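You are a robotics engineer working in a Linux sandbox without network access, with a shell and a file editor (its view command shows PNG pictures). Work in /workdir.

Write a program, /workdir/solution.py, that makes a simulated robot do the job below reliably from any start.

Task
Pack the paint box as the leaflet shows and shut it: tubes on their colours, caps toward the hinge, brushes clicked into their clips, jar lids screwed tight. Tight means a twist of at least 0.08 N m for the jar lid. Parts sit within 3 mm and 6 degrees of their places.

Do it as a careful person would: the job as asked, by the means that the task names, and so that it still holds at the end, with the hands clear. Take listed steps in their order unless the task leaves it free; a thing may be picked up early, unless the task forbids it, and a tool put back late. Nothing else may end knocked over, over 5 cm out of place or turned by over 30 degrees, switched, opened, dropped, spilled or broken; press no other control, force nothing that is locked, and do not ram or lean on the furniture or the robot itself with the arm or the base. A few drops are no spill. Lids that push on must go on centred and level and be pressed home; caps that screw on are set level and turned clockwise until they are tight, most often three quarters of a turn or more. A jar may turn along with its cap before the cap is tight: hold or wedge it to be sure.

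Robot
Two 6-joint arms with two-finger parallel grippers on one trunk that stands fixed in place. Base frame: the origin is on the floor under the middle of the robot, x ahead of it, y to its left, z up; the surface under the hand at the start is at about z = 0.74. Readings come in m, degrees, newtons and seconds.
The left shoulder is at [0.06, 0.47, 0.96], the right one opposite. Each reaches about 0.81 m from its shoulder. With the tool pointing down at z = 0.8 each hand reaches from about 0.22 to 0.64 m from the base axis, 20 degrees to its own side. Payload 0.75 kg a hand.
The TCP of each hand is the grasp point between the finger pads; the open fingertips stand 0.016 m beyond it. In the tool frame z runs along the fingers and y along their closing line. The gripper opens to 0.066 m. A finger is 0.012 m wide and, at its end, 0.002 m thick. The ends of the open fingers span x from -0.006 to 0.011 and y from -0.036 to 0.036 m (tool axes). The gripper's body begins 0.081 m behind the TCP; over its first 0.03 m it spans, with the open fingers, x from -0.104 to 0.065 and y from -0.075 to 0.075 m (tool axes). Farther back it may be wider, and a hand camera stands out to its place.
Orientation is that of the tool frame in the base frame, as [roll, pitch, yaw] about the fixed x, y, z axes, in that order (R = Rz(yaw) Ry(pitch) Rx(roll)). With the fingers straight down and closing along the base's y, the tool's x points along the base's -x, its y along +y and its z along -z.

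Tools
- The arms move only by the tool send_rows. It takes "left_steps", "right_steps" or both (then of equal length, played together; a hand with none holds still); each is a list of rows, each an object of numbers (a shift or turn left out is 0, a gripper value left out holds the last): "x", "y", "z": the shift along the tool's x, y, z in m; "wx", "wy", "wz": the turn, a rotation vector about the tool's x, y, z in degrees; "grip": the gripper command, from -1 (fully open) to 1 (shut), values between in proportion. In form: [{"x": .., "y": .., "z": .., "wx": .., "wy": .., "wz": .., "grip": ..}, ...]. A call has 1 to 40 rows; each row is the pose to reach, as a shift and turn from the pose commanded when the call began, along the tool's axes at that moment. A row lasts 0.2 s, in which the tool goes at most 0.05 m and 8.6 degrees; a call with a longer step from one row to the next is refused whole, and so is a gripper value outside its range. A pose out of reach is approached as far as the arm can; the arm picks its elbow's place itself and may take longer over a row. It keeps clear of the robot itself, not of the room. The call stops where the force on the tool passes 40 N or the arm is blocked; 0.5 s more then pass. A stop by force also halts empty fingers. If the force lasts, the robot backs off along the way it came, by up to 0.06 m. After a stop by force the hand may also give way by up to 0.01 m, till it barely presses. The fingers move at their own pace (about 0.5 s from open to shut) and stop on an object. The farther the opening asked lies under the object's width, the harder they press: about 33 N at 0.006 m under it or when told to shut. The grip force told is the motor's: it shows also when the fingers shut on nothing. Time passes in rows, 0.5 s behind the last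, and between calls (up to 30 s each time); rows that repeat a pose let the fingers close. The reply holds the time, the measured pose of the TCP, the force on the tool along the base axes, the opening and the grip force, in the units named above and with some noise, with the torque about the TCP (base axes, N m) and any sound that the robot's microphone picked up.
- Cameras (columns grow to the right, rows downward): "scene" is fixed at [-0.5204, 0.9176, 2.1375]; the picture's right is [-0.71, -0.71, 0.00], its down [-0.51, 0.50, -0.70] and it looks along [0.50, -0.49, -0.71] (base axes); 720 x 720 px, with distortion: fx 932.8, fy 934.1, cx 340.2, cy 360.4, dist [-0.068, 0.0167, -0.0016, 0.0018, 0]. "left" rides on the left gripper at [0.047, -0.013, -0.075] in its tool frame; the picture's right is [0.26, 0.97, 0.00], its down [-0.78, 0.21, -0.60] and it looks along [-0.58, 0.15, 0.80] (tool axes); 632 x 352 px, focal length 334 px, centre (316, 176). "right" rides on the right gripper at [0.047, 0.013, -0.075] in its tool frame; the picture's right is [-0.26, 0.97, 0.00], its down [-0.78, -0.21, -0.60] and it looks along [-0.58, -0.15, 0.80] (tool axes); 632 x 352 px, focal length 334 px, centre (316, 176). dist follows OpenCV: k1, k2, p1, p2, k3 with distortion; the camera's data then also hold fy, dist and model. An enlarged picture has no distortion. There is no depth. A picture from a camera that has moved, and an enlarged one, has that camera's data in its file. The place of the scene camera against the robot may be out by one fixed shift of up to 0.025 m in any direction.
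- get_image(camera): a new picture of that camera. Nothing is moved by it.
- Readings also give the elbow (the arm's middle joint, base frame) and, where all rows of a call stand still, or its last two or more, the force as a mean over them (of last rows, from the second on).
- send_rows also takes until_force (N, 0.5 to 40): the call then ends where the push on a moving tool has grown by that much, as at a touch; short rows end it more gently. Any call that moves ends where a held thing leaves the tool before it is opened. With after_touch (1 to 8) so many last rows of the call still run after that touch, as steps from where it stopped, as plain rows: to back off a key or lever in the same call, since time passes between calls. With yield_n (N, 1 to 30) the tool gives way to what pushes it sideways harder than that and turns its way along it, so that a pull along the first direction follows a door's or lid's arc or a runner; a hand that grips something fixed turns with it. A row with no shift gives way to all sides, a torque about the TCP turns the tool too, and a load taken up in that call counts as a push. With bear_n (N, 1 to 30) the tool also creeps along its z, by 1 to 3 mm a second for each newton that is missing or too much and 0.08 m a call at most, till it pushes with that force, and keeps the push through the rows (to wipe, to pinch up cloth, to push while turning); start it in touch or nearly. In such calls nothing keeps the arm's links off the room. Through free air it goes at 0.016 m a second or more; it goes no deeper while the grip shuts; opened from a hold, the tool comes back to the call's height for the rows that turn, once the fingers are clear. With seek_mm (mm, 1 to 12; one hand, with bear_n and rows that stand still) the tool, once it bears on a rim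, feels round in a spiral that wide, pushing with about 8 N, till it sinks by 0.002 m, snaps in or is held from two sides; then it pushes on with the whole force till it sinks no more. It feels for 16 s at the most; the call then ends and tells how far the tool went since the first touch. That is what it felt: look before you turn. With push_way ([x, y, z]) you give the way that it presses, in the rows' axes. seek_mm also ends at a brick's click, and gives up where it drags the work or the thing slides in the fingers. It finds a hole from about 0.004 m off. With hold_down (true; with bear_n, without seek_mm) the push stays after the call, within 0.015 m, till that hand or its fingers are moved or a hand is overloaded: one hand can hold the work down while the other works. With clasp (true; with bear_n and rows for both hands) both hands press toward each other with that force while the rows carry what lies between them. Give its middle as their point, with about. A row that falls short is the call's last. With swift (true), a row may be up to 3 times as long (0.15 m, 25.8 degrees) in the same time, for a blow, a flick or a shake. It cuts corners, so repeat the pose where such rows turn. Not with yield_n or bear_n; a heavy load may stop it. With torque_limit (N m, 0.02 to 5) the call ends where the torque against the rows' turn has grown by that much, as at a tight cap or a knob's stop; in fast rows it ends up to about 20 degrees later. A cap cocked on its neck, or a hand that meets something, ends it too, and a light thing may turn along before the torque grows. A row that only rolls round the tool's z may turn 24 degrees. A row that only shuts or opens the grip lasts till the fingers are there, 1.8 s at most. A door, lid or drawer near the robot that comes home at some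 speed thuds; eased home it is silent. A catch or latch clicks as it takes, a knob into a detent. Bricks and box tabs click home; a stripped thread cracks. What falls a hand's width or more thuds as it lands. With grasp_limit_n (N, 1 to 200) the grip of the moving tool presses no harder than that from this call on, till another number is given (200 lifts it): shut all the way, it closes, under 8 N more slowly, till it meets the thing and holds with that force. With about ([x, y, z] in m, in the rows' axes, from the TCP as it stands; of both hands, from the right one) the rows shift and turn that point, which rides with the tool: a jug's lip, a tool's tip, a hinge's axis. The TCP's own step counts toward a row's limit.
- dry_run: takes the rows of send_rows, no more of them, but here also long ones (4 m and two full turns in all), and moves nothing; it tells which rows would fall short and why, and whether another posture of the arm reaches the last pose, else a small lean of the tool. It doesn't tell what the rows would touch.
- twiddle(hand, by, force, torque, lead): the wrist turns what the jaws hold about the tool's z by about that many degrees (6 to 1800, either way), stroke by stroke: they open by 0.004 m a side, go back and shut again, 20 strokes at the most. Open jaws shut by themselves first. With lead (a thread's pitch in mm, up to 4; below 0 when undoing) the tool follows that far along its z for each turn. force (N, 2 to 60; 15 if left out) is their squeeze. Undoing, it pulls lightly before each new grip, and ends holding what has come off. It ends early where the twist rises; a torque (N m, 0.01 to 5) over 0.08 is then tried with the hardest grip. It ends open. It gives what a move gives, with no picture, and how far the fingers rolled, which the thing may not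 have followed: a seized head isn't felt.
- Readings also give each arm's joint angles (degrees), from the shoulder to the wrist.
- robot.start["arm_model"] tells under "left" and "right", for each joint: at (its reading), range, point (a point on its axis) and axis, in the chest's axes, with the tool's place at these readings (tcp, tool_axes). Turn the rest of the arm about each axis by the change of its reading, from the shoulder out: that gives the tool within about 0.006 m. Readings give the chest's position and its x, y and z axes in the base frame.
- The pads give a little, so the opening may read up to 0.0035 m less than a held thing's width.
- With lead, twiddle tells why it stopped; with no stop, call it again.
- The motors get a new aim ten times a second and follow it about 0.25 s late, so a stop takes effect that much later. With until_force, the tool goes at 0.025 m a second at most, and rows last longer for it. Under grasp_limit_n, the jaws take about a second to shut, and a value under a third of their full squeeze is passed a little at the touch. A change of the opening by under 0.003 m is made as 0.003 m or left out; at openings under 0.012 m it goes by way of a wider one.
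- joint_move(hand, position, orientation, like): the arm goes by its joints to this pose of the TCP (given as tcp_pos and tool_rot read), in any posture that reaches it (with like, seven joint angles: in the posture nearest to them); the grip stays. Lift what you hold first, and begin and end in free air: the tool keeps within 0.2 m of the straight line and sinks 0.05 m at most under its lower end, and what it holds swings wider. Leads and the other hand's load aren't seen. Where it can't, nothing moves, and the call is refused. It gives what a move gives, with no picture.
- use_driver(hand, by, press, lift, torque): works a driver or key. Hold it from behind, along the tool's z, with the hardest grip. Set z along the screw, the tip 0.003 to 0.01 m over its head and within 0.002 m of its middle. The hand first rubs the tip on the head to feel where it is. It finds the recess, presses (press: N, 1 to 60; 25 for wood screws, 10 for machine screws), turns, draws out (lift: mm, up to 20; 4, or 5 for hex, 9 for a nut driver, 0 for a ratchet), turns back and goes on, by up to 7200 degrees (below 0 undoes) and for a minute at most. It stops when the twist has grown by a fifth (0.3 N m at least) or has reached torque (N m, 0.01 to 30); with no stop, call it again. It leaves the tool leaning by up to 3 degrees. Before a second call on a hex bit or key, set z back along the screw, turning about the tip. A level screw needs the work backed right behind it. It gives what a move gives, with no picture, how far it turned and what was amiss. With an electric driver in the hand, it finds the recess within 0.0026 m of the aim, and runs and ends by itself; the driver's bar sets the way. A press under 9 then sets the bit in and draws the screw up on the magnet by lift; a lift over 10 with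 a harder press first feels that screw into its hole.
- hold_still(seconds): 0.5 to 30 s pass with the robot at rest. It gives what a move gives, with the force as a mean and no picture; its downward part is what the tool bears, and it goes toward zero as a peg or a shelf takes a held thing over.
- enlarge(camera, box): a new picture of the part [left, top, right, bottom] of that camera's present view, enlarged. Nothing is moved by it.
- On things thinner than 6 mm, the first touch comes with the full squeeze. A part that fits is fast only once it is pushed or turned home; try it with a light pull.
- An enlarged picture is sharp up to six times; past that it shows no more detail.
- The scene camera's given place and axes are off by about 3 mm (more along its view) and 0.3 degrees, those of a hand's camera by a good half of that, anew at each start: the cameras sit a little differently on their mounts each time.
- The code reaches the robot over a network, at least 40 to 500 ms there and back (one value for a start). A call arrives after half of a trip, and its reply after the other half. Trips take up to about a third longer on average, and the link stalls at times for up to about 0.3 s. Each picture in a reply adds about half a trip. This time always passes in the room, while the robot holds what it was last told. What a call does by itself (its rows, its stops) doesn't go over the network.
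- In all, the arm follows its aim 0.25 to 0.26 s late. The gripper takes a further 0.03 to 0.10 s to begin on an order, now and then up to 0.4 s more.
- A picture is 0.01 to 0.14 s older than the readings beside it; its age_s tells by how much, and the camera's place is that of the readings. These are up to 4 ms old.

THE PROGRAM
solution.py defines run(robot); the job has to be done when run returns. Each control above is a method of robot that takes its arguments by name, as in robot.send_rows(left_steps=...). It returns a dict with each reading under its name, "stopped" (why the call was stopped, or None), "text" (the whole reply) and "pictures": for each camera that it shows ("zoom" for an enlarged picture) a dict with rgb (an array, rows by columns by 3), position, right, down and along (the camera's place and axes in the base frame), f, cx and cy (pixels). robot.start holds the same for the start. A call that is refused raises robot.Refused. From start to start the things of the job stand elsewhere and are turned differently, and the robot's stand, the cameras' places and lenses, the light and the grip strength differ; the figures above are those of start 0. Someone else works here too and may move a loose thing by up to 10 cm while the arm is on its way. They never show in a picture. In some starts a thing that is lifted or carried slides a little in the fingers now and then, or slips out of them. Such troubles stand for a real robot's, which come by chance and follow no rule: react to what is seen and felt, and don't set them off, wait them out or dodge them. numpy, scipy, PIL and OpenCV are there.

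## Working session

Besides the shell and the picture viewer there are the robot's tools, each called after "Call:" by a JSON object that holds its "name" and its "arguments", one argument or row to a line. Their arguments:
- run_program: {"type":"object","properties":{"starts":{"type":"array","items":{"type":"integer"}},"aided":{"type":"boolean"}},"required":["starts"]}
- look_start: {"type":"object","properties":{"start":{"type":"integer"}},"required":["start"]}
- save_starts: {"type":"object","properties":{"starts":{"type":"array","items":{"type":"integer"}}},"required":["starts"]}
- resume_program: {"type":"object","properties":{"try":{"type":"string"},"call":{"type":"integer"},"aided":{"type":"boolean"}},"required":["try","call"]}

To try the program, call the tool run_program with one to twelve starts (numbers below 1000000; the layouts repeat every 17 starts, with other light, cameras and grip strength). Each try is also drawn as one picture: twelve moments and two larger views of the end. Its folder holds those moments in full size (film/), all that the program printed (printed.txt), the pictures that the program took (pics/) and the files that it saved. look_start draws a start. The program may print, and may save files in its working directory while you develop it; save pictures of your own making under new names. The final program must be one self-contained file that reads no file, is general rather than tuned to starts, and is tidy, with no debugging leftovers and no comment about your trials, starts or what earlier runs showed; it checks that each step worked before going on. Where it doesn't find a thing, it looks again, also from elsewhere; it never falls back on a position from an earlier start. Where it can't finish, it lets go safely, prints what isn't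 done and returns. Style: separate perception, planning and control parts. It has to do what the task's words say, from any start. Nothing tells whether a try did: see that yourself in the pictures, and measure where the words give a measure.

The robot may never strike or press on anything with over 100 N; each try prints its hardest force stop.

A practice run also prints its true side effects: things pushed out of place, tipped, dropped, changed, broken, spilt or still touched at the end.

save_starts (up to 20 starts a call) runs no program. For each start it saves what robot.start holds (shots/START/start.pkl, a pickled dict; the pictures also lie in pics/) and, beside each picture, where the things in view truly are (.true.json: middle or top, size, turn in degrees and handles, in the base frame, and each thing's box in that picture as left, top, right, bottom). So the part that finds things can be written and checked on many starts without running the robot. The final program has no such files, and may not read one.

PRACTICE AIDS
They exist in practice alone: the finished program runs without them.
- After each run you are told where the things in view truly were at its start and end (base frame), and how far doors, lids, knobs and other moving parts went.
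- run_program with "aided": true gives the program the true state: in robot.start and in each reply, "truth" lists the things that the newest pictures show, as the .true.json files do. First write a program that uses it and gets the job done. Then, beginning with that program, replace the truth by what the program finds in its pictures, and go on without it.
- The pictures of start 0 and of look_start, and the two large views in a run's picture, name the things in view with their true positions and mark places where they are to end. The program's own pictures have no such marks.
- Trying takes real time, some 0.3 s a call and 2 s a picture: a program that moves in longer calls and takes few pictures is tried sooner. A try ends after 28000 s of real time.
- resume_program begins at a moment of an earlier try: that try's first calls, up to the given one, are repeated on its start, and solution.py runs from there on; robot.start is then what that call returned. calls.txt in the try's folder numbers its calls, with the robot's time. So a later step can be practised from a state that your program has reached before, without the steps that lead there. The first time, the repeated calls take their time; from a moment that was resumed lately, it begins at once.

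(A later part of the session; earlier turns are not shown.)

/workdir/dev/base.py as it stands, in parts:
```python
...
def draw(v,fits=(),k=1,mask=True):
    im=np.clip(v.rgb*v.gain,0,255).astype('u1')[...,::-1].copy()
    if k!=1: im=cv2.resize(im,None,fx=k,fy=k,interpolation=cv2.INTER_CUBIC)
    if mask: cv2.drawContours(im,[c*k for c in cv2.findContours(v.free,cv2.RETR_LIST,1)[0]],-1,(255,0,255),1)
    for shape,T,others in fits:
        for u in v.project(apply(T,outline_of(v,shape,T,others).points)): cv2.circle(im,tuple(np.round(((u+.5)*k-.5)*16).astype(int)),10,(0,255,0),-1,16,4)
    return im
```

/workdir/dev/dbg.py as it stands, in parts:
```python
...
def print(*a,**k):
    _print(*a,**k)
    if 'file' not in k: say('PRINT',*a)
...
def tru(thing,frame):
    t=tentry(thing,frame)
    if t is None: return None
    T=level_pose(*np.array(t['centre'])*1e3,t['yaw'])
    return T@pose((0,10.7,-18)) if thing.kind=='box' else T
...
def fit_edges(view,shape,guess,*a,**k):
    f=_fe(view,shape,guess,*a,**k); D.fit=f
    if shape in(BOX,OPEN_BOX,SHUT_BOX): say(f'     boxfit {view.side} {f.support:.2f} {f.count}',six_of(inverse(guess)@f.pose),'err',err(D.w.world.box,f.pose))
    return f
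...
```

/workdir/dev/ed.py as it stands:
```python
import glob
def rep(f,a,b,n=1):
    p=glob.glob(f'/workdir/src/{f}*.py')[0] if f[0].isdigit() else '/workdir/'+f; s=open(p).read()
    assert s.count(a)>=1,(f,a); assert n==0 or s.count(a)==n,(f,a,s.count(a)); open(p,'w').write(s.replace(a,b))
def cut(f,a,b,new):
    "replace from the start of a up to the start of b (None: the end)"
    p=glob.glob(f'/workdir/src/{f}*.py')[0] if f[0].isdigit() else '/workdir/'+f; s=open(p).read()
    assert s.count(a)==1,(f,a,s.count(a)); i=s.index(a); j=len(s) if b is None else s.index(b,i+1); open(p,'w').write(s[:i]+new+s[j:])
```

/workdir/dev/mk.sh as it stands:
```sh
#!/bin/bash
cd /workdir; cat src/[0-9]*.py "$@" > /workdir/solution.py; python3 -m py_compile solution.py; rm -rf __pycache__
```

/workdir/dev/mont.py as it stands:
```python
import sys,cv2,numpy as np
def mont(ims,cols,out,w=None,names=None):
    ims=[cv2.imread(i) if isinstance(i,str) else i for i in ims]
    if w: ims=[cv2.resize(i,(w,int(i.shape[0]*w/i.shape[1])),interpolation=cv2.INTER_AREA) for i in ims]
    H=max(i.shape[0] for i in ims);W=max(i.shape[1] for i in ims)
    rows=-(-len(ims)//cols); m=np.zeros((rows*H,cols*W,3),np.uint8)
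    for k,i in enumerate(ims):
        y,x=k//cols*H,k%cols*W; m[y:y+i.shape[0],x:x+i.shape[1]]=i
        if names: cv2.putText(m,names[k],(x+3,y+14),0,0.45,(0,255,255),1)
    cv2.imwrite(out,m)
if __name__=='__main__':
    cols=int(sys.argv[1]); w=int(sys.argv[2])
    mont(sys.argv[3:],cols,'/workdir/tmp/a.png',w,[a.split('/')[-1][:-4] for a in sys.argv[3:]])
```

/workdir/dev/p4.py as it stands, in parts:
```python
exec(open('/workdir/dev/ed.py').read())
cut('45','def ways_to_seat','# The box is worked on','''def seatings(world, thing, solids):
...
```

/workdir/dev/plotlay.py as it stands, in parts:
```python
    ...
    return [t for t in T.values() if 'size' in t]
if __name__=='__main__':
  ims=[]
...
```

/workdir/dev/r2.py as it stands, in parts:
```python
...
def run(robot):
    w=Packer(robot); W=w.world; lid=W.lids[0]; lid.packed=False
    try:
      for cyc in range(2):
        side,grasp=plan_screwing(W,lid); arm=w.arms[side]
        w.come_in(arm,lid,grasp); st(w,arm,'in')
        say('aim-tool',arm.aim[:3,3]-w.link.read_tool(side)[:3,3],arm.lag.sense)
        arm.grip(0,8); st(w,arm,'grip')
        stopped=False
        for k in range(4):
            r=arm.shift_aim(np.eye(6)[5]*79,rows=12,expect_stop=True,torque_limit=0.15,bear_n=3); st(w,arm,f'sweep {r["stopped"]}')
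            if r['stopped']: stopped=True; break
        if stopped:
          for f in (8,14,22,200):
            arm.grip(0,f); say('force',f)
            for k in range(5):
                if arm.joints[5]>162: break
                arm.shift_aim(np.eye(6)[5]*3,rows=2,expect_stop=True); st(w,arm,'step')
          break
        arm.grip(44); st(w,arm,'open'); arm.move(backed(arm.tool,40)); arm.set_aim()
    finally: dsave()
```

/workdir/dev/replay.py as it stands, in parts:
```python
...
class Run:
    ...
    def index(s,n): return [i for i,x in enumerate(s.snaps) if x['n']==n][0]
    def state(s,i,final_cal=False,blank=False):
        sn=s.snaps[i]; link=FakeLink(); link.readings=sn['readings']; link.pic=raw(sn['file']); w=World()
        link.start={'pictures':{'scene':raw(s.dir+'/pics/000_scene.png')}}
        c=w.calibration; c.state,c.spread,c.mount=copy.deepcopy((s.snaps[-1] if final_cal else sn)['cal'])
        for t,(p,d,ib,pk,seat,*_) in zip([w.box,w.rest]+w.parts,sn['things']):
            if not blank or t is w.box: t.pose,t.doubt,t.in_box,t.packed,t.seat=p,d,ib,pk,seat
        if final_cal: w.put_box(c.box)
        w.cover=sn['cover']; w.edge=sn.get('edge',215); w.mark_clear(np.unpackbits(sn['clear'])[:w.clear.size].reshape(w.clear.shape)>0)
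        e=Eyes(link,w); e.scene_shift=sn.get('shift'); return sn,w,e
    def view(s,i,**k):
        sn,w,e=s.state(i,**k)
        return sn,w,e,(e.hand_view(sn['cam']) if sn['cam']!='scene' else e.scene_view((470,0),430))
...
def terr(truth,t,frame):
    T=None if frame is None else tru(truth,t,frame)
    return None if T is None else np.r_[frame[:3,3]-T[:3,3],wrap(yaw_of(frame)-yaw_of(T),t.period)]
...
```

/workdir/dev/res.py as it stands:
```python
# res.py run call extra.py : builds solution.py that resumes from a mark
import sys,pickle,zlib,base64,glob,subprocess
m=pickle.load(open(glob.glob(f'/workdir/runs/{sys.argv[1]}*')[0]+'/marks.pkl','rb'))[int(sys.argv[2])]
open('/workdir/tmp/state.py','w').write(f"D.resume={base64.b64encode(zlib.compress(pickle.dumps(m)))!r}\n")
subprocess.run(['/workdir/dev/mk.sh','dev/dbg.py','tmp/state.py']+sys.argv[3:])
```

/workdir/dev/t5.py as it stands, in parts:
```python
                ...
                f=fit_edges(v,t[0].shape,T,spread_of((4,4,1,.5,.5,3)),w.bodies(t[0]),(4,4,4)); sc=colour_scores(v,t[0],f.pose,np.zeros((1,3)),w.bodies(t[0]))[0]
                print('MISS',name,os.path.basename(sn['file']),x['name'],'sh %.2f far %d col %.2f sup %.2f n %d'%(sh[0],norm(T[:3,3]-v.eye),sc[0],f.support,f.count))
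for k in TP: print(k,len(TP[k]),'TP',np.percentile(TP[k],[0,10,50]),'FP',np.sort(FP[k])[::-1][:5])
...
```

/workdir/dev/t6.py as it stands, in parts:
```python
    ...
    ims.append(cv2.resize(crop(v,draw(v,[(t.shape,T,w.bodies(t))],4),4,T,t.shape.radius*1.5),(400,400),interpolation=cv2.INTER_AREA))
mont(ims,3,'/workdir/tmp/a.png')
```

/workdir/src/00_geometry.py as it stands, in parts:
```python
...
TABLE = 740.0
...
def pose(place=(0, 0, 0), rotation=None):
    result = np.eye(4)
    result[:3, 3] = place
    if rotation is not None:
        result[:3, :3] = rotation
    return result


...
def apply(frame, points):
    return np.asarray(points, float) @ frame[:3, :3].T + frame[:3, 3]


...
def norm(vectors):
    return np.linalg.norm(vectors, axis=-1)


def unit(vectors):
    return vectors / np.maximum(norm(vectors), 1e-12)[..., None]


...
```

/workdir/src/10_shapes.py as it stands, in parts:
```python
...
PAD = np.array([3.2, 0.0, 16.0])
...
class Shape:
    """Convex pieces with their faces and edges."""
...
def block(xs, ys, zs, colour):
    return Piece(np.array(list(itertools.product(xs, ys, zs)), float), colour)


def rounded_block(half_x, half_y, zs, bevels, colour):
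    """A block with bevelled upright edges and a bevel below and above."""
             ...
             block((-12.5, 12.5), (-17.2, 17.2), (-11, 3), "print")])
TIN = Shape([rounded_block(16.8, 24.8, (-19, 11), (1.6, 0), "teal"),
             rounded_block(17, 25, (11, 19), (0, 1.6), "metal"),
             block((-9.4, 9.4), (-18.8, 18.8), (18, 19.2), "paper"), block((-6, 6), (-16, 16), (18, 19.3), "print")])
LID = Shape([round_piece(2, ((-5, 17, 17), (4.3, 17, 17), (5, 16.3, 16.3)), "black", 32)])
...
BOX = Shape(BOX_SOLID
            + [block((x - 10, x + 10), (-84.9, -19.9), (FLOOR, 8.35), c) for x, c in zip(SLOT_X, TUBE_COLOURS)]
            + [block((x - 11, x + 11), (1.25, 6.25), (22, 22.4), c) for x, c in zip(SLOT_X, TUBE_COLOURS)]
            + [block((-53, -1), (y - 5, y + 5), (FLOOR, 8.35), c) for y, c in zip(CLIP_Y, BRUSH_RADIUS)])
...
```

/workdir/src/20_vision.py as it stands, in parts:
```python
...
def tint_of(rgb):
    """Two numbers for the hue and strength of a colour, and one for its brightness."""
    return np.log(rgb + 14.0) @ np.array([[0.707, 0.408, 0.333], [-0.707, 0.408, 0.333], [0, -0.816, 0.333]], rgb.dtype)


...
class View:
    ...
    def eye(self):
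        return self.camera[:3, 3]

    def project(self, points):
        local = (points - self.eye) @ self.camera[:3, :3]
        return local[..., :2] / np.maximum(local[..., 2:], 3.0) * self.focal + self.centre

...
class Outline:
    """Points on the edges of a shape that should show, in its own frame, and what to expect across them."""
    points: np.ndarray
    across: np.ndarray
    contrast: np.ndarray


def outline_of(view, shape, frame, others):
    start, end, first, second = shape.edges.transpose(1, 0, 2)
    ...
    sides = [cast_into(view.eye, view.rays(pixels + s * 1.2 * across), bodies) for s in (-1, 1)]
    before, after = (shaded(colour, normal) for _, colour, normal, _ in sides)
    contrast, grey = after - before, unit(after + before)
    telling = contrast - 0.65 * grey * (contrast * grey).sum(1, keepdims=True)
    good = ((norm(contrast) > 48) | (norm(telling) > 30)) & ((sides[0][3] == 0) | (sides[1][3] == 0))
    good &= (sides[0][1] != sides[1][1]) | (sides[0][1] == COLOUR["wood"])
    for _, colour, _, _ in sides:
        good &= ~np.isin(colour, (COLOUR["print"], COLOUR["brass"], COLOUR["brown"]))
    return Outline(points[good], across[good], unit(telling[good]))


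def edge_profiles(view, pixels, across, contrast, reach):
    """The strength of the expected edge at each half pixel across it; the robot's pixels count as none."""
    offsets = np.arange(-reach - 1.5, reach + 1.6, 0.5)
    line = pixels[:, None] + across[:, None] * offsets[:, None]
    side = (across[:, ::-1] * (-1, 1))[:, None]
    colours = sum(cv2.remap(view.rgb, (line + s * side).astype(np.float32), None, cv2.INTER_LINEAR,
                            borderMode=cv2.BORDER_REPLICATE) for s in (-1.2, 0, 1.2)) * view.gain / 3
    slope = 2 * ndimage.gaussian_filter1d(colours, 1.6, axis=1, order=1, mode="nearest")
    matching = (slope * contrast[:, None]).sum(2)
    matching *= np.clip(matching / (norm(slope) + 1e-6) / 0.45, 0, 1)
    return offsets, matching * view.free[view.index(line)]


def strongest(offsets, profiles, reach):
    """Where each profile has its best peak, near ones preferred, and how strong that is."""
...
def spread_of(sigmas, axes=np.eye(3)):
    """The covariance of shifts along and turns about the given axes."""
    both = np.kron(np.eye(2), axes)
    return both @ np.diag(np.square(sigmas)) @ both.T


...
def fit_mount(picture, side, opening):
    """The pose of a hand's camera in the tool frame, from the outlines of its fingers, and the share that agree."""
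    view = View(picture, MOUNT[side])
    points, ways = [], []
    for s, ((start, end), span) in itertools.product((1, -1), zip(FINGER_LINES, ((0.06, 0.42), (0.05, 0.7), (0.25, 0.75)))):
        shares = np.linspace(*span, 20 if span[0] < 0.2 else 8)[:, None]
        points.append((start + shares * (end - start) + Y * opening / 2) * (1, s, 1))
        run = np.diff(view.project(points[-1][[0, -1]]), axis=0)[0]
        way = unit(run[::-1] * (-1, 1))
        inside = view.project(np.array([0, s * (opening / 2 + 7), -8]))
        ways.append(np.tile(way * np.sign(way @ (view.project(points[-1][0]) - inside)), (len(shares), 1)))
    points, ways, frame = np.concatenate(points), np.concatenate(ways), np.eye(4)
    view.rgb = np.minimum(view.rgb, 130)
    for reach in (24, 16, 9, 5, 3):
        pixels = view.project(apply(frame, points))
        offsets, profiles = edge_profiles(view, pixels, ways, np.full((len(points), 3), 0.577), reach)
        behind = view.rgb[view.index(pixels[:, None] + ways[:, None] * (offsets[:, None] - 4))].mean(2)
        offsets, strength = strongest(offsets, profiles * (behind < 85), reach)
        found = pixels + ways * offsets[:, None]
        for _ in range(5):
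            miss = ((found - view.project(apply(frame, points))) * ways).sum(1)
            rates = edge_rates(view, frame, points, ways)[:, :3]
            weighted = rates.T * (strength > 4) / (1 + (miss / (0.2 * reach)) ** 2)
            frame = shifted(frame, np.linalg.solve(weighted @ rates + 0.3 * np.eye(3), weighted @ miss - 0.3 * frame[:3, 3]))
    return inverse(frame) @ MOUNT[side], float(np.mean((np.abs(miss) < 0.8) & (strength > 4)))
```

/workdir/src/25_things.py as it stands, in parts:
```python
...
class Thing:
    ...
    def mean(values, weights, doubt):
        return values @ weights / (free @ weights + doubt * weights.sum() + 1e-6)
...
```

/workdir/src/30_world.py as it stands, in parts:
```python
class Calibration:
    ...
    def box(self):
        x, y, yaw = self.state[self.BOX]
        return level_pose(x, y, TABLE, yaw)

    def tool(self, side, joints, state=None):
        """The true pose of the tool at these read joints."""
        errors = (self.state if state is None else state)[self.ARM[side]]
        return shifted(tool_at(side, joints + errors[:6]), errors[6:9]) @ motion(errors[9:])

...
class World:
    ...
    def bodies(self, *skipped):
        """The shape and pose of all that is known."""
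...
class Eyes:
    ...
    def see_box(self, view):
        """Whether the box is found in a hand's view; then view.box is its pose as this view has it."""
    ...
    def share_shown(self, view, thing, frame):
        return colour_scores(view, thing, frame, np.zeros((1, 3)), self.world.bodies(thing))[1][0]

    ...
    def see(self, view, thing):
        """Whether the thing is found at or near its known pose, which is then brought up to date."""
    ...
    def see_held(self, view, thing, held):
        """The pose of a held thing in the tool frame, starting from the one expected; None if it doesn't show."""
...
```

```bash
cd /workdir && cat runs/025*/log.txt | cut -c1-260
```

```text
[509]      boxfit right 0.94 366 [ 0.1 -0.2 -0.3  0.1 -0.   0.1] err [-0.1 -0.3 -0.3  0.4]
[509]      ok lid sup 0.73 n 63 col 0.80 sh 1.00 [309.2 -49.1 786.7] err [-0.8 -0.1 -0.3 -0.3]
[510]      settled [-0.7 -0.3  0.7] 0.1
[511]      boxfit right 0.92 360 [-0.  -0.3 -0.4  0.1  0.   0.1] err [-0.3 -0.2 -0.4  0.4]
[511]      ok lid sup 0.72 n 82 col 0.82 sh 1.00 [309.3 -49.  786.2] err [-0.7 -0.  -0.8 -0.3]
[513]      settled [-0.8 -0.6 -0.4] 0.3
[514] in q6 -159.1 lag 0.23 tq -0.02 F 4.0 open 50.1 [308.5 -49.7 783.8] (([0.31, -0.049, 0.787], -85.0, 0), ([0.361, 0.07], -88.0), (0.766, -177.0, 0))
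[514] aim-tool [1.8 0.9 2.6] [-1.  1.  1.  1. -1. -1.]
[515]      grip 0.0 -> 33.0
[516] grip q6 -158.8 lag -0.13 tq 0.01 F 6.1 open 33.0 [309.2 -49.9 783.4] (([0.31, -0.049, 0.787], -85.0, 0), ([0.361, 0.07], -88.0), (0.766, -177.0, 0))
[518] sweep None q6 -80.3 lag 0.39 tq 0.03 F 7.3 open 33.0 [308.9 -49.6 782.8] (([0.31, -0.049, 0.786], -163.0, 0), ([0.361, 0.07], -88.0), (0.766, -178.0, 0))
[520] sweep None q6 -1.1 lag 0.21 tq 0.05 F 7.1 open 33.0 [309.1 -49.3 781.9] (([0.309, -0.05, 0.786], 118.0, 0), ([0.361, 0.07], -88.0), (0.766, -178.0, 0))
[522] sweep None q6 78.1 lag 0.03 tq 0.02 F 7.3 open 33.0 [309.7 -49.2 781.5] (([0.309, -0.049, 0.785], 38.0, 0), ([0.361, 0.07], -88.0), (0.766, -178.0, 0))
[524] sweep None q6 156.9 lag 0.18 tq -0.01 F 5.6 open 33.0 [309.8 -49.4 780.8] (([0.31, -0.048, 0.785], -41.0, 1), ([0.361, 0.07], -88.0), (0.766, -178.0, 0))
[525]      grip 44.0 -> 44.1
[526] open q6 157.0 lag 0.11 tq -0.05 F 1.2 open 44.1 [309.5 -50.2 781. ] (([0.31, -0.049, 0.785], -41.0, 0), ([0.361, 0.07], -88.0), (0.766, -178.0, 0))
[531]      boxfit right 0.94 360 [-0.4 -0.5 -0.3  0.   0.   0.1] err [-0.6  0.2 -0.3  0.4]
[531]      NO lid sup 0.59 n 61 col 0.77 sh 1.00 [308.6 -48.6 786.6] err [-1.4  0.4  1.6 -0.3]
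[531]      NO lid sup 0.59 n 61 col 0.77 sh 1.00 [308.6 -48.6 786.6] err [-1.4  0.4  1.6 -0.3]
[531] PRINT calls 531 pics 10 real 60 cpu 2 sim 1337.1
```

```bash
cd /workdir && cat dev/base.py | head -60; cat dev/t8.py
```

```text
import glob,json,pickle,sys,time,os
sys.path.insert(0,'/workdir/dev')
from mont import mont
def use(*names):
    for n in names:
        f=glob.glob(f'/workdir/src/{n}*.py')[0]; exec(compile(open(f).read(),f,'exec'),globals())
def raw(path):
    c=json.load(open(path[:-4]+'.json')); c['rgb']=cv2.imread(path)[...,::-1].copy(); return c
def campose(c): return pose(np.array(c['position'])*1e3,Rotation.from_matrix(np.c_[c['right'],c['down'],c['along']]).as_matrix())
def toolof(st,s): return pose(np.array(st[s+'_tcp_pos'])*1e3,Rotation.from_euler('xyz',st[s+'_tool_rot'],degrees=True).as_matrix())
use('00')
np.set_printoptions(precision=2,suppress=True,linewidth=170)
def shape_of(name):
    w=name.split()
    if w[-1]=='tube': return SH.setdefault(name,None) or SH.__setitem__(name,tube_shape(w[0])) or SH[name]
    if w[-1]=='brush': return SH.setdefault(name,None) or SH.__setitem__(name,brush_shape(w[0])) or SH[name]
    return {'wax jar':JAR,'tack tin':TIN,'jar lid':LID,'paint box':BOX}[name]
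SH={}
def tpose(t):
    T=level_pose(*np.array(t['centre'])*1e3,t['yaw']); return T@pose((0,10.7,-18)) if t['name']=='paint box' else T
def truth(s):
    T={}
    for c in('scene','left','right'):
        for t in json.load(open(f'/workdir/shots/{s}/pics/000_{c}.true.json'))['things']:
            if 'size' in t: T[t['name'],tuple(t['centre'])]=t
    return list(T.values())
def draw(v,fits=(),k=1,mask=True):
    im=np.clip(v.rgb*v.gain,0,255).astype('u1')[...,::-1].copy()
    if k!=1: im=cv2.resize(im,None,fx=k,fy=k,interpolation=cv2.INTER_CUBIC)
    if mask: cv2.drawContours(im,[c*k for c in cv2.findContours(v.free,cv2.RETR_LIST,1)[0]],-1,(255,0,255),1)
    for shape,T,others in fits:
        for u in v.project(apply(T,outline_of(v,shape,T,others).points)): cv2.circle(im,tuple(np.round(((u+.5)*k-.5)*16).astype(int)),10,(0,255,0),-1,16,4)
    return im
exec(open('/workdir/dev/replay.py').read())
R=Run('022*'); ims=[]
for n,k in ((174,9),(177,9),(183,9),(187,9),(333,10),(339,10)):
    sn,w,e,v=R.view(R.index(n)); t=w.parts[k]; fits=[]
    if n>180: print(e.see_box(v)); fits=[(BOX,v.box,w.bodies(w.box))]*(n<200)
    if n in(183,187):
        h=e.see_held(v,t,sn['held']['right'][1]); t.pose=v.tool@h; print(h[:3,3],sn['held']['right'][1][:3,3])
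    else: e.see(v,t)
    im=draw(v,fits+[(t.shape,t.pose,w.bodies(t))],k=2,mask=False); ims.append(im[:,232:1032] if n<200 else im[:,232:1032])
cv2.imwrite('tmp/a.png',cv2.resize(np.vstack([np.hstack(ims[k:k+2]) for k in (0,2,4)]),None,fx=.85,fy=.85,interpolation=cv2.INTER_AREA))
```

```bash
cd /workdir && cat > dev/show.py <<'EOF'
# show.py RUN:N:PART[:r] ... -> tmp/a.png ; part index (0-6 tubes, 7-9 brushes, 10 tin, 11-12 jars, 13-14 lids, b box, - none)
exec(open('/workdir/dev/replay.py').read())
def points(v,shape,T,others):
    o=outline_of(v,shape,T,others); px=v.project(apply(T,o.points))
    if len(px)==0: return px,np.zeros(0,bool)
    off,st=strongest(*edge_profiles(v,px,o.across,o.contrast,2),2); return px,(np.abs(off)<1.6)&(st>3)
def tile(v,items,centre,r,size=420):
    u=v.project(centre); rp=r*v.focal/norm(centre-v.eye); k=size/2/rp
    M=np.array([[k,0,size/2-k*u[0]],[0,k,size/2-k*u[1]]]); im=cv2.warpAffine(np.clip(v.rgb*v.gain,0,255).astype('u1')[...,::-1],M,(size,size),flags=cv2.INTER_CUBIC)
    for shape,T,others in items:
        for p,g in zip(*points(v,shape,T,others)): cv2.circle(im,tuple(np.round((M@(*p,1))*16).astype(int)),22,(0,255,0) if g else (0,0,255),-1,16,4)
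    return im
def sheet(ims,cols=3):
    ims=ims+[ims[0]*0]*(-len(ims)%cols if len(ims)>cols else 0); cv2.imwrite('/workdir/tmp/a.png',np.vstack([np.hstack(ims[k:k+cols]) for k in range(0,len(ims),cols)]))
if __name__=='__main__':
    Rs={}; ims=[]
    for a in sys.argv[1:]:
        run,n,k,*r=a.split(':'); R=Rs.get(run) or Rs.setdefault(run,Run(run+'*')); sn,w,e,v=R.view(R.index(int(n)))
        if k=='-': im=draw(v,mask=False); s=420/max(im.shape); im=cv2.resize(im,None,fx=s,fy=s,interpolation=cv2.INTER_AREA); ims.append(np.pad(im,((0,420-im.shape[0]),(0,420-im.shape[1]),(0,0)))); continue
        ok=v.side and e.see_box(v)
        if k=='b': ims.append(tile(v,[(BOX,v.box if ok else w.box.pose,w.bodies(w.box))],w.box.pose[:3,3],float(r[0]) if r else 200)); continue
        t=w.parts[int(k)]; hl=sn['held'].get(v.side,(None,))
        if hl[0]==int(k): h=e.see_held(v,t,hl[1]); t.pose=v.tool@(hl[1] if h is None else h); ok=h is not None
        else: ok=e.see(v,t)
        it=[(t.shape,t.pose,w.bodies(t))]; print(a,t,ok,'sup %.2f'%points(v,*it[0])[1].mean(),t.pose[:3,3],terr(sn['truth'],t,t.pose))
        ims.append(tile(v,it,t.pose[:3,3],float(r[0]) if r else t.shape.radius*1.5))
    sheet(ims)
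EOF
python3 dev/show.py 025:509:13 025:511:13 025:531:13 024:535:13 022:333:10 022:339:10
```

```text
Traceback (most recent call last):
  File "/workdir/dev/show.py", line 18, in <module>
    run,n,k,*r=a.split(':'); R=Rs.get(run) or Rs.setdefault(run,Run(run+'*')); sn,w,e,v=R.view(R.index(int(n)))
                                                                                        ~~~~~~^^^^^^^^^^^^^^^^^
  File "<string>", line 29, in view
  File "<string>", line 21, in state
  File "<string>", line 8, in raw
FileNotFoundError: [Errno 2] No such file or directory: '/workdir/runs/025_start12/pics/000_scene.json'
```

View /workdir/tmp/a.png

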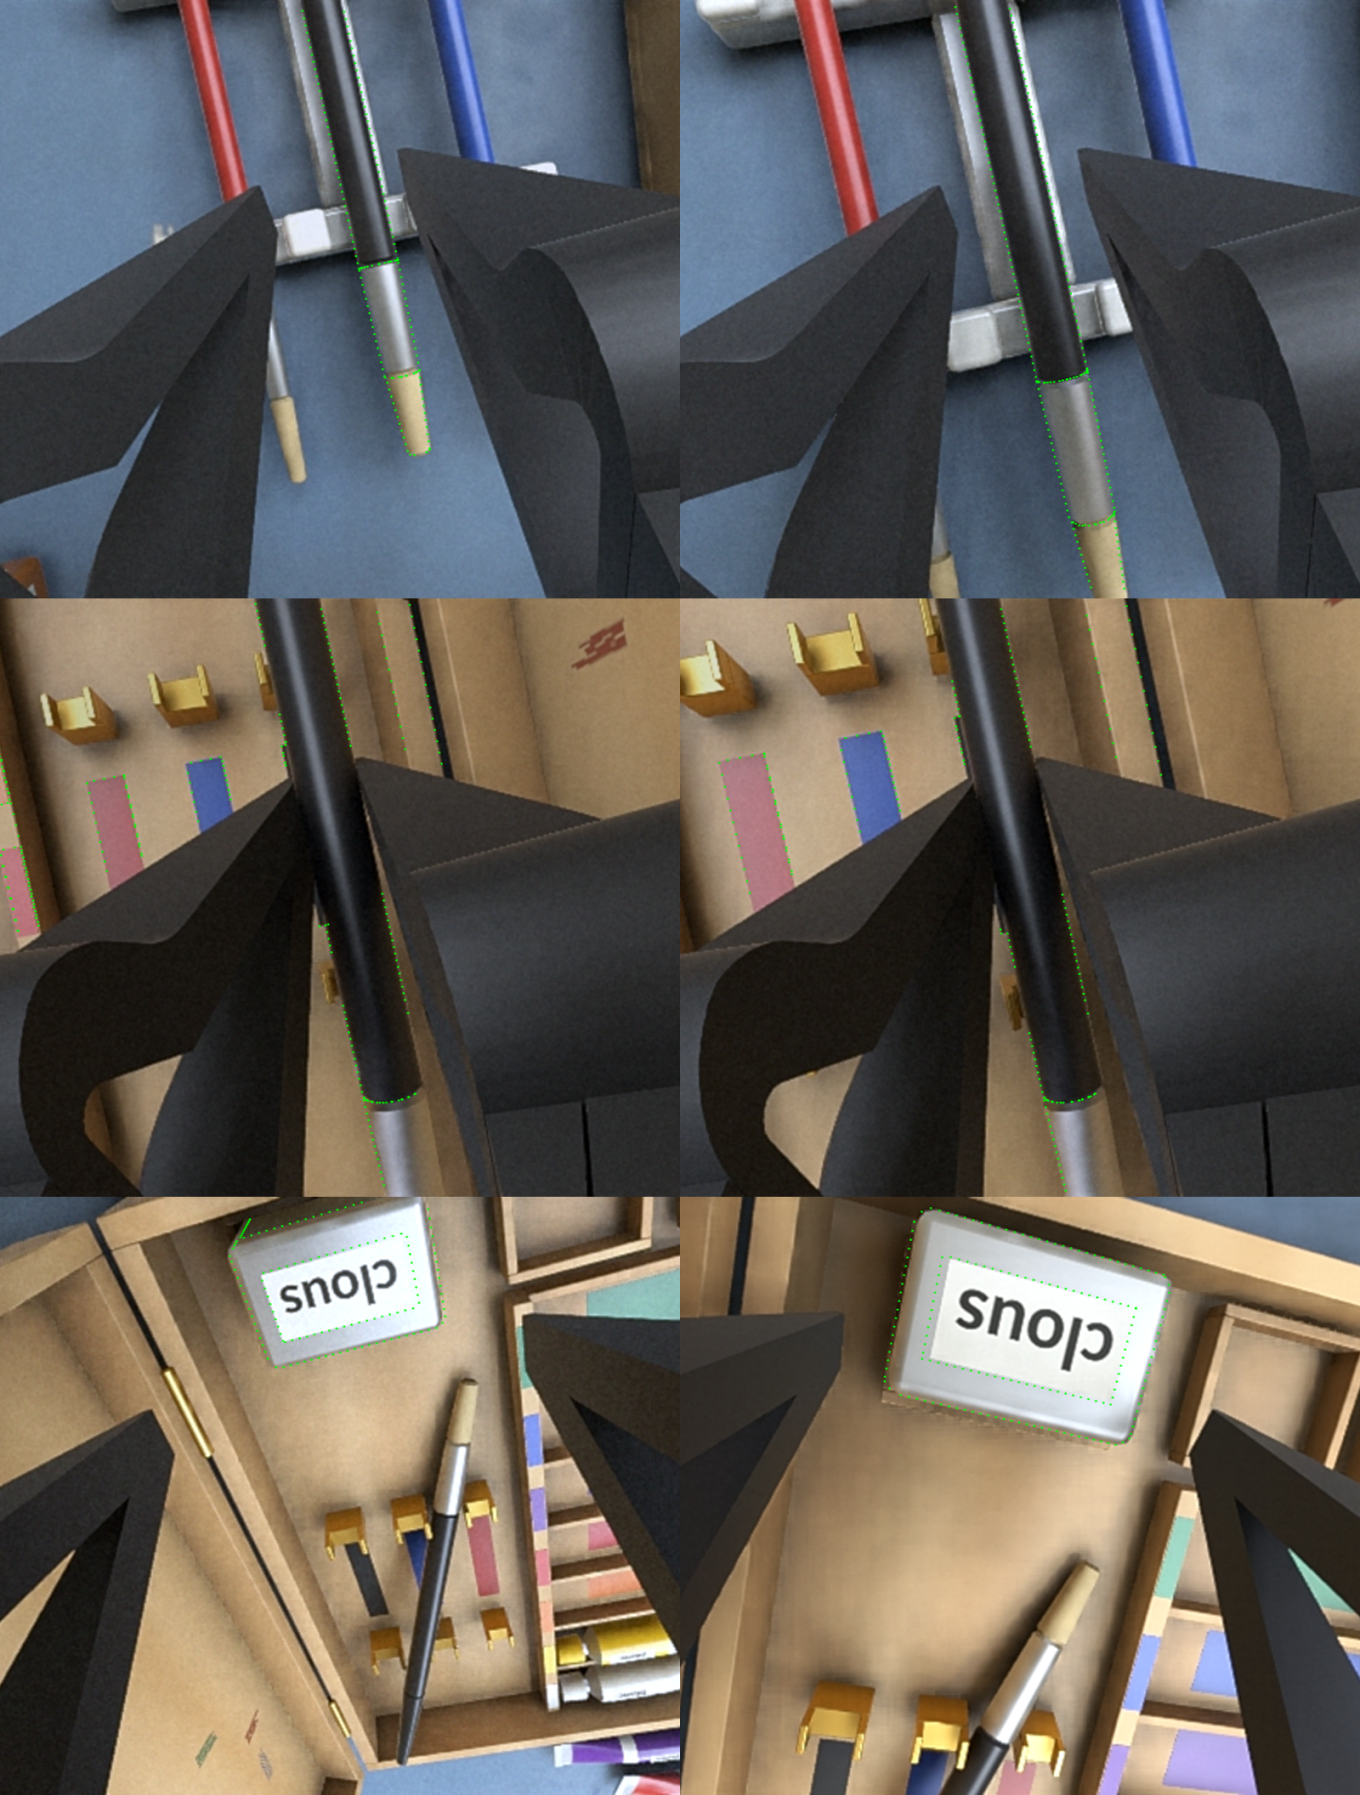

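```bash
cd /workdir && sed -i "s#link.start={'pictures':{'scene':raw(s.dir+'/pics/000_scene.png')}}#link.start={'pictures':{'scene':raw((glob.glob(s.dir+'/pics/000_scene.png')+['/workdir/start0/pics/000_scene.png'])[0])}}#" dev/replay.py && python3 dev/show.py 025:509:13 025:511:13 025:531:13 024:535:13 022:333:10 022:339:10
```

```text
025:509:13 lid True sup 0.75 [309.17 -49.08 786.72] [-0.83 -0.08 -0.28 -0.34]
025:511:13 lid True sup 0.72 [309.32 -49.02 786.17] [-0.68 -0.02 -0.83 -0.33]
025:531:13 lid False sup 0.65 [309.3  -48.98 786.17] [-0.7   0.02  1.17 -0.32]
024:535:13 lid True sup 0.81 [309.4  -49.04 783.9 ] [ 0.4  -0.04 -1.1  -0.29]
022:333:10 tin True sup 0.62 [430.81 -44.43 766.97] [-1.19 -0.43 -0.03  0.42]
022:339:10 tin True sup 0.63 [432.58 -44.24 766.96] [ 0.58 -0.24 -0.04 -0.17]
```

View /workdir/tmp/a.png

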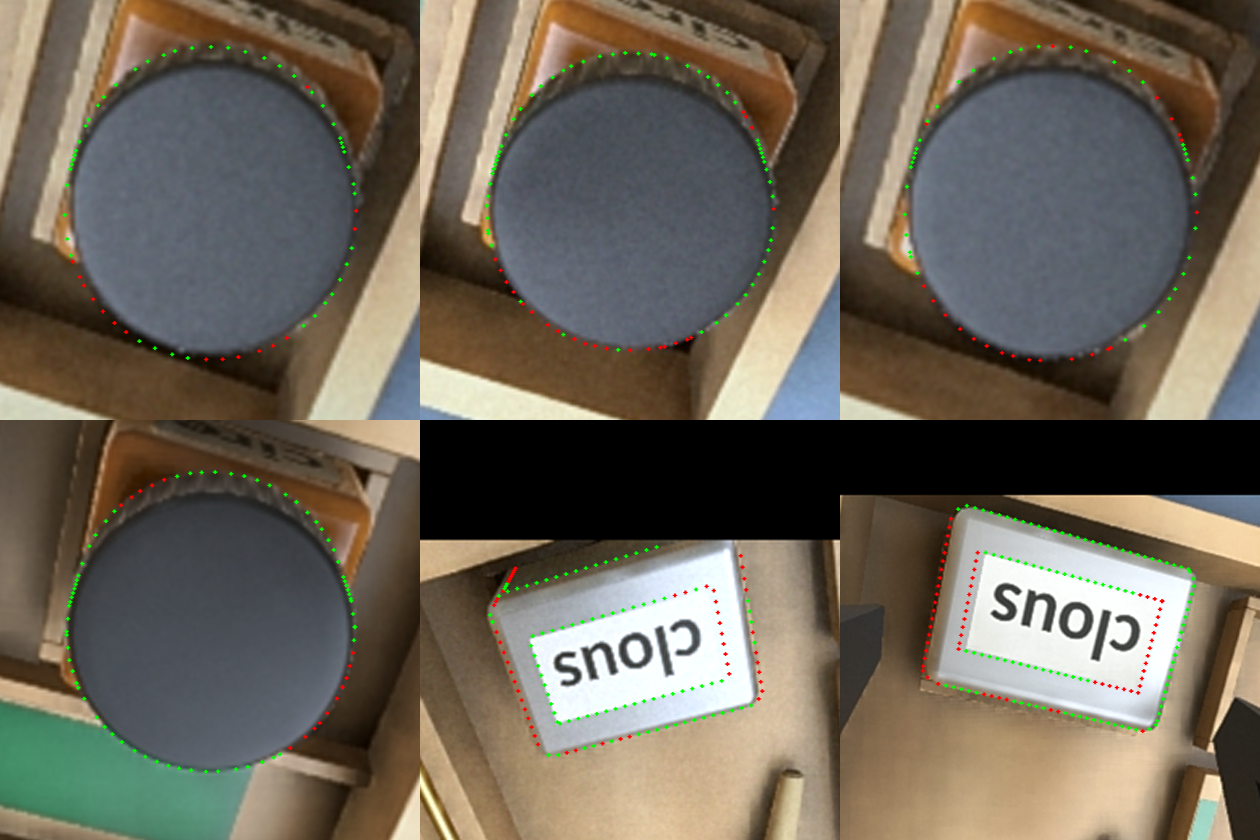

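```bash
cd /workdir && cat > dev/t10.py <<'EOF'
# replay statistics of see() and see_box on close views
exec(open('/workdir/dev/show.py').read().split("if __name__")[0])
import collections
st=collections.defaultdict(list)
for run in sys.argv[1:]:
  R=Run(run+'*')
  for i,sn in enumerate(R.snaps):
    if sn['cam']=='scene' or not sn['file'] or sn['n']<32: continue
    sn,w,e,v=R.view(i)
    if v.eye[2]>TABLE+260: continue
    if norm(v.eye[:2]-w.box.pose[:2,3])<200:
        ok=e.see_box(v); st['box'].append((points(v,BOX,v.box if ok else w.box.pose,w.bodies(w.box))[1].mean(),ok,*(terr(sn['truth'],w.box,v.box) if ok and tru(sn['truth'],w.box) is not None else [0]*4)))
    for k,t in enumerate(w.parts):
        if t.pose is None or sn['held'][v.side][0]==k or norm(t.pose[:3,3]-apply(v.tool,PAD))>85: continue
        T=tru(sn['truth'],t,t.pose)
        if T is None or norm(T[:3,3]-t.pose[:3,3])>10 or e.share_shown(v,t,t.pose)<.5: continue
        ok=e.see(v,t); st[t.kind+('_in' if t.in_box is not None else '')].append((points(v,t.shape,t.pose,w.bodies(t))[1].mean(),ok,*terr(sn['truth'],t,t.pose)))
for k,a in st.items():
    a=np.array(a,float); print(k,len(a),'ok %.2f'%a[:,1].mean(),'sup',np.percentile(a[:,0],(0,10,50)),'rms',np.sqrt((a[a[:,1]>0,2:]**2).mean(0)))
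EOF
time python3 dev/t10.py 022 024 025
cat > /tmp/e.py <<'EOF'
exec(open('/workdir/dev/ed.py').read())
rep('20','''    contrast: np.ndarray


def outline_of''','''    contrast: np.ndarray


def outline_of''')
rep('20','''    return Outline(points[good], across[good], unit(telling[good]))''','''    hue = (tint_of(after) - tint_of(before))[:, :2]
    hue = unit(hue) * (norm(hue) > 0.2)[:, None]
    return Outline(points[good], across[good], np.c_[unit(telling), hue][good])''')
rep('20','''    slope = 2 * ndimage.gaussian_filter1d(colours, 1.6, axis=1, order=1, mode="nearest")
    matching = (slope * contrast[:, None]).sum(2)
    matching *= np.clip(matching / (norm(slope) + 1e-6) / 0.45, 0, 1)
    return offsets, matching * view.free[view.index(line)]''','''    colours = np.concatenate([colours, 55 * tint_of(colours)[..., :2]], axis=2)
    slope = 2 * ndimage.gaussian_filter1d(colours, 1.6, axis=1, order=1, mode="nearest")
    matches = []
    for part, least in ((slice(0, 3), 0.45), (slice(3, 5), 0.8)):
        matching = (slope[..., part] * contrast[:, None, part]).sum(2)
        matches.append(matching * np.clip(matching / (norm(slope[..., part]) + 1e-6) / least, 0, 1))
    return offsets, np.maximum(*matches) * view.free[view.index(line)]''')
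rep('20','''    """The strength of the expected edge at each half pixel across it; the robot's pixels count as none."""''','''    """The strength of the expected edge at each half pixel across it, by its contrast in colour or, where a
    shadow upsets that, in hue alone. The robot's pixels count as none."""''')
rep('20','np.full((len(points), 3), 0.577), reach)','np.tile((0.577, 0.577, 0.577, 0, 0), (len(points), 1)), reach)')
EOF
python3 /tmp/e.py; python3 dev/t10.py 022 024 025
```

```text
tube 5 ok 1.00 sup [0.84 0.87 0.97] rms [0.56 0.43 0.32 0.29]
box 58 ok 0.98 sup [0.6  0.83 0.94] rms [0.26 0.37 0.2  0.43]
tube_in 3 ok 1.00 sup [0.78 0.81 0.94] rms [2.56 0.55 0.5  0.36]
brush 2 ok 1.00 sup [0.8  0.8  0.81] rms [1.68 0.22 0.48 0.11]
tin 6 ok 1.00 sup [0.64 0.65 0.79] rms [0.76 0.44 0.05 0.54]
tin_in 3 ok 1.00 sup [0.62 0.63 0.63] rms [0.78 0.3  0.03 0.27]
jar 2 ok 1.00 sup [0.98 0.99 0.99] rms [0.49 0.92 0.07 0.53]
lid 3 ok 1.00 sup [1. 1. 1.] rms [0.41 0.3  0.02 0.33]
jar_in 2 ok 1.00 sup [0.79 0.79 0.81] rms [0.61 0.32 0.02 0.63]
lid_in 22 ok 0.95 sup [0.65 0.69 0.84] rms [0.61 0.5  0.91 0.33]
tube 5 ok 1.00 sup [0.84 0.88 0.97] rms [0.56 0.43 0.32 0.29]
box 58 ok 0.98 sup [0.6  0.84 0.94] rms [0.26 0.37 0.19 0.43]
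tube_in 3 ok 1.00 sup [0.79 0.82 0.95] rms [2.56 0.55 0.5  0.36]
brush 2 ok 1.00 sup [0.84 0.84 0.85] rms [1.73 0.22 0.48 0.11]
tin 6 ok 1.00 sup [0.65 0.66 0.79] rms [0.75 0.44 0.05 0.54]
tin_in 3 ok 1.00 sup [0.62 0.63 0.68] rms [0.56 0.32 0.05 0.34]
jar 2 ok 1.00 sup [0.98 0.99 0.99] rms [0.48 0.92 0.07 0.53]
lid 3 ok 1.00 sup [1. 1. 1.] rms [0.41 0.3  0.02 0.33]
jar_in 2 ok 1.00 sup [0.82 0.83 0.84] rms [0.6  0.34 0.02 0.59]
lid_in 22 ok 1.00 sup [0.94 0.95 0.98] rms [0.52 0.48 0.84 0.33]
real	0m32.242s
user	0m41.509s
sys	0m0.904s
```

```bash
cd /workdir && cat > dev/t8.py <<'EOF'
exec(open('/workdir/dev/show.py').read().split("if __name__")[0])
R=Run('022*'); V=[]
for i,sn in enumerate(R.snaps):
    if sn['cam']=='scene' or not sn['file'] or sn['n']<32: continue
    p=sn['things'][12][0]
    if p is None or sn['held'][sn['cam']][0]==10: continue
    sn,w,e,v=R.view(i); t=w.tin
    if norm(p[:3,3]-v.eye)>260 or e.share_shown(v,t,p)<.7: continue
    if t.in_box is not None: e.see_box(v)
    if e.see(v,t): V.append((v,t.pose,w.bodies(t),sn['n']))
print([x[3] for x in V])
def mk(a,b,c,d,f): return Shape([rounded_block(a-.2, b-.2, (-19, 11), (1.6, 0), "teal"),rounded_block(a, b, (11, 19), (0, f), "metal"),block((-c, c), (-d, d), (18, 19.2), "paper"), block((-6, 6), (-16, 16), (18, 19.3), "print")])
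def sc(p):
    S=mk(*p); return np.array([fit_edges(v,S,T,spread_of((8,8,.1,.2,.2,8)),o).support for v,T,o,_ in V])
p=np.array([17,25,9.4,18.8,1.6]); best=sc(p).mean()
for it in range(2):
    for k in range(5):
        for d in(-.6,-.3,.3):
            q=p.copy(); q[k]+=d; s=sc(q).mean()
            if s>best+.004: p,best=q,s
    print(p,best,sc(p))
S=mk(*p); sheet([tile(v,[(S,fit_edges(v,S,T,spread_of((8,8,.1,.2,.2,8)),o).pose,o)],T[:3,3],42,330) for v,T,o,_ in V[:8]],4)
EOF
python3 dev/t8.py
```

```text
[313, 315, 333, 337, 339, 394, 396, 400, 461]
[16.7 25.   9.1 18.2  1.6] 0.8511228951466757 [0.97 0.94 0.81 0.82 0.82 0.7  0.84 0.91 0.85]
[16.7 25.   9.1 18.2  1.6] 0.8511228951466757 [0.97 0.94 0.81 0.82 0.82 0.7  0.84 0.91 0.85]
```

View /workdir/tmp/a.png

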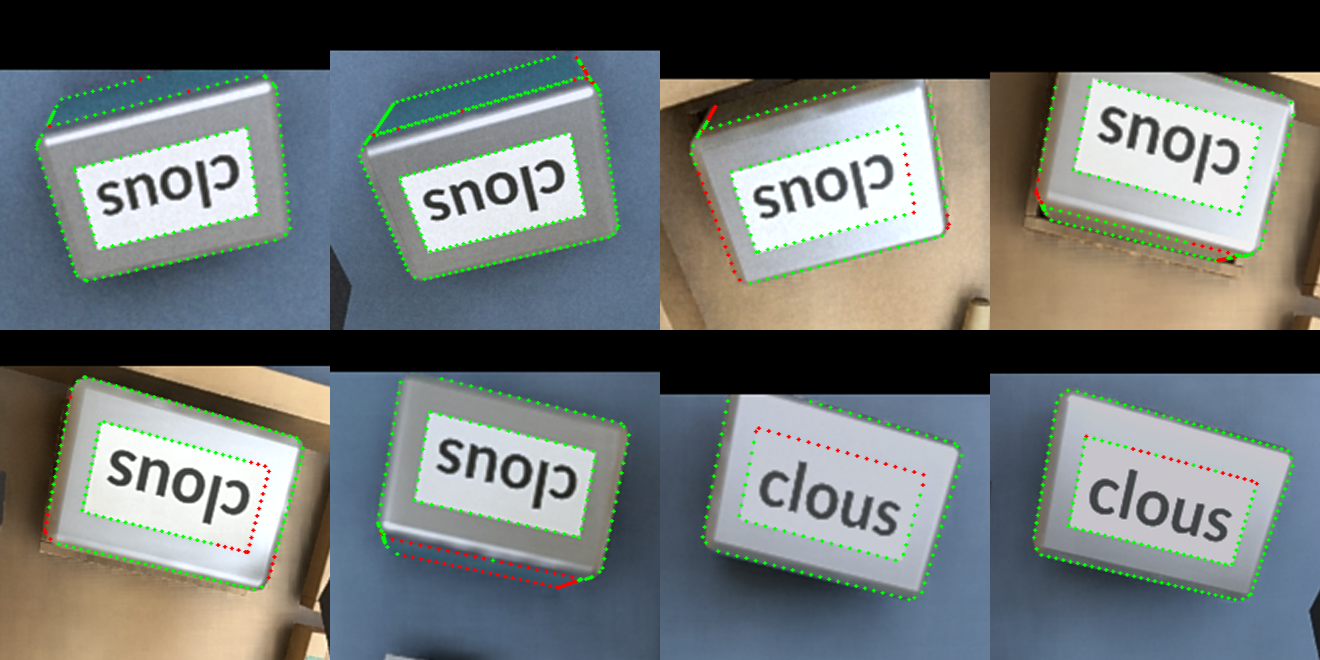

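```bash
cd /workdir && cat > /tmp/e.py <<'EOF'
exec(open('/workdir/dev/ed.py').read())
rep('10','rounded_block(16.8, 24.8,','rounded_block(16.6, 24.8,')
rep('10','rounded_block(17, 25, (11','rounded_block(16.8, 25, (11')
rep('10','block((-9.4, 9.4), (-18.8, 18.8)','block((-9.1, 9.1), (-18.2, 18.2)')
EOF
python3 /tmp/e.py; python3 dev/res.py 022 506 dev/r2.py
```

```text
(no output)
```

Call:
{"name": "resume_program", "arguments": {
  "try": "022_start12",
  "call": 506,
  "aided": true
}}

```text
start 12: the program ran to its end; ended at 1365 s after 45 calls; force stops 0; side effects: none; picture: runs/026_start12/film.png
truly, at the start (base frame, m): paint box middle [0.365, 0.074, 0.758], turned -88.0 degrees; white paint tube middle [0.475, 0.276, 0.749], turned 85.0 degrees; yellow paint tube middle [0.418, 0.38, 0.749], turned 34.0 degrees; orange paint tube middle [0.67, 0.205, 0.749], turned 138.0 degrees; red paint tube middle [0.273, 0.345, 0.749], turned 79.0 degrees; purple paint tube middle [0.316, 0.284, 0.749], turned 91.0 degrees; blue paint tube middle [0.37, 0.542, 0.749], turned 99.0 degrees; green paint tube middle [0.27, 0.489, 0.749], turned 177.0 degrees; wax jar middle [0.538, -0.27, 0.758], turned -81.0 degrees; wax jar middle [0.32, -0.278, 0.758], turned -111.0 degrees; tack tin middle [0.412, -0.335, 0.759], turned 166.0 degrees; red paint brush middle [0.397, -0.199, 0.756], turned 9.0 degrees; blue paint brush middle [0.386, -0.133, 0.756], turned 9.0 degrees; black paint brush middle [0.392, -0.166, 0.757], turned 9.0 degrees; jar lid middle [0.285, -0.334, 0.745], turned 3.0 degrees; jar lid middle [0.241, -0.255, 0.745], turned 28.0 degrees
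truly, at the end (base frame, m): paint box middle [0.361, 0.07, 0.758], turned -88.0 degrees; white paint tube middle [0.316, 0.195, 0.757], turned -88.0 degrees; orange paint tube middle [0.67, 0.205, 0.749], turned 138.0 degrees; red paint tube middle [0.273, 0.345, 0.749], turned 79.0 degrees; purple paint tube middle [0.316, 0.284, 0.749], turned 91.0 degrees; blue paint tube middle [0.37, 0.542, 0.749], turned 99.0 degrees; green paint tube middle [0.27, 0.489, 0.749], turned 177.0 degrees; wax jar middle [0.538, -0.27, 0.758], turned -81.0 degrees; wax jar middle [0.309, -0.049, 0.766], turned -178.0 degrees; tack tin middle [0.409, 0.281, 0.759], turned -179.0 degrees; red paint brush middle [0.397, -0.197, 0.756], turned 9.0 degrees; blue paint brush middle [0.386, -0.131, 0.756], turned 9.0 degrees; black paint brush middle [0.425, 0.107, 0.766], turned -106.0 degrees; jar lid middle [0.309, -0.049, 0.782], turned 4.0 degrees; jar lid middle [0.241, -0.255, 0.745], turned 28.0 degrees; brush rest middle [0.391, -0.163, 0.748], turned -81.0 degrees
truly, parts that move: paint box lid turns from 0 (shut) to 105 (open) degrees: 105 at the start, 105 to 105 on the way, 105 at the end
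calls 551 pics 18 real 104 cpu 3 sim 1364.6
```

```bash
cd /workdir && cat runs/026*/log.txt | tail -n +13 | cut -c1-260
```

```text
[524] sweep None q6 77.9 lag 0.10 tq 0.02 F 5.4 open 33.0 [311.4 -50.1 779.7] (([0.309, -0.049, 0.785], 38.0, 0), ([0.361, 0.07], -88.0), (0.766, -178.0, 0))
[526] sweep None q6 156.6 lag 0.35 tq 0.07 F 8.0 open 33.0 [308.7 -51.  778.4] (([0.31, -0.048, 0.785], -40.0, 1), ([0.361, 0.07], -88.0), (0.766, -178.0, 1))
[527]      grip 44.0 -> 44.1
[528] open q6 156.7 lag 0.33 tq -0.02 F 1.4 open 44.1 [308.8 -51.8 778.5] (([0.309, -0.049, 0.785], -40.0, 0), ([0.361, 0.07], -88.0), (0.766, -178.0, 0))
[533]      boxfit right 0.96 369 [-0.2 -0.5 -0.5  0.1 -0.   0.1] err [-0.5 -0.1 -0.5  0.4]
[533]      ok lid sup 1.00 n 61 col 0.79 sh 1.00 [308.7 -48.9 785.3] err [-0.3  0.1  0.3 -0.3]
[534]      settled [ 0.5 -0.4 -1. ] 0.3
[535]      boxfit right 0.94 363 [ 0.2 -0.1 -0.2  0.1  0.   0. ] err [-0.2 -0.4 -0.2  0.4]
[535]      ok lid sup 0.99 n 81 col 0.80 sh 1.00 [308.7 -49.4 784.3] err [-0.3 -0.4 -0.7 -0.3]
[536]      settled [-0.1  0.3 -0.4] 0.1
[537] in q6 -158.8 lag -0.19 tq 0.02 F 3.2 open 50.1 [308.7 -49.  781.9] (([0.309, -0.049, 0.785], -40.0, 0), ([0.361, 0.07], -88.0), (0.766, -178.0, 0))
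[537] aim-tool [-0.9  1.3  3.2] [ 1.  1.  1.  1. -1. -1.]
[538]      grip 0.0 -> 32.7
[539] grip q6 -158.8 lag -0.27 tq -0.01 F 5.2 open 32.7 [308.1 -49.6 780.5] (([0.309, -0.048, 0.785], -40.0, 0), ([0.361, 0.07], -88.0), (0.766, -178.0, 0))
[541] sweep None q6 -80.0 lag 0.01 tq -0.01 F 7.3 open 32.7 [308.2 -48.9 780.1] (([0.309, -0.049, 0.784], -119.0, 0), ([0.361, 0.07], -88.0), (0.766, -179.0, 0))
[543] sweep None q6 -1.1 lag 0.05 tq 0.0 F 6.0 open 32.7 [308.9 -49.3 779.2] (([0.309, -0.05, 0.783], 162.0, 0), ([0.361, 0.07], -88.0), (0.766, -178.0, 0))
[545] sweep None q6 77.9 lag 0.11 tq 0.03 F 8.7 open 32.7 [309.4 -49.3 778.4] (([0.309, -0.049, 0.783], 83.0, 0), ([0.361, 0.07], -88.0), (0.766, -178.0, 0))
[547] sweep None q6 156.5 lag 0.43 tq 0.0 F 5.2 open 32.7 [308.9 -49.5 777.6] (([0.309, -0.048, 0.782], 4.0, 0), ([0.361, 0.07], -88.0), (0.766, -178.0, 0))
[548]      grip 44.0 -> 43.8
[549] open q6 156.6 lag 0.41 tq -0.01 F 1.0 open 43.8 [309.  -49.7 777.7] (([0.309, -0.049, 0.782], 4.0, 0), ([0.361, 0.07], -88.0), (0.766, -178.0, 0))
[551] PRINT calls 551 pics 18 real 104 cpu 3 sim 1364.6
```

```bash
cd /workdir && grep '!' runs/026*/log.txt | head; sed -i 's/for cyc in range(2)/for cyc in range(4)/' dev/r2.py; sed -i 's/        side,grasp=plan_screwing(W,lid); arm=w.arms\[side\]/        lid.seat[2,3]=(45,44,41,40)[cyc]; side,grasp=plan_screwing(W,lid); arm=w.arms[side]/' dev/r2.py; python3 dev/res.py 022 506 dev/r2.py; grep -l -i "lid" runs/0*/printed.txt | head -20
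```

```text
runs/003_start13/printed.txt
runs/007_start13/printed.txt
runs/017_start12/printed.txt
runs/018_start12/printed.txt
runs/020_start12/printed.txt
runs/020_start6/printed.txt
runs/024_start12/printed.txt
runs/025_start12/printed.txt
```

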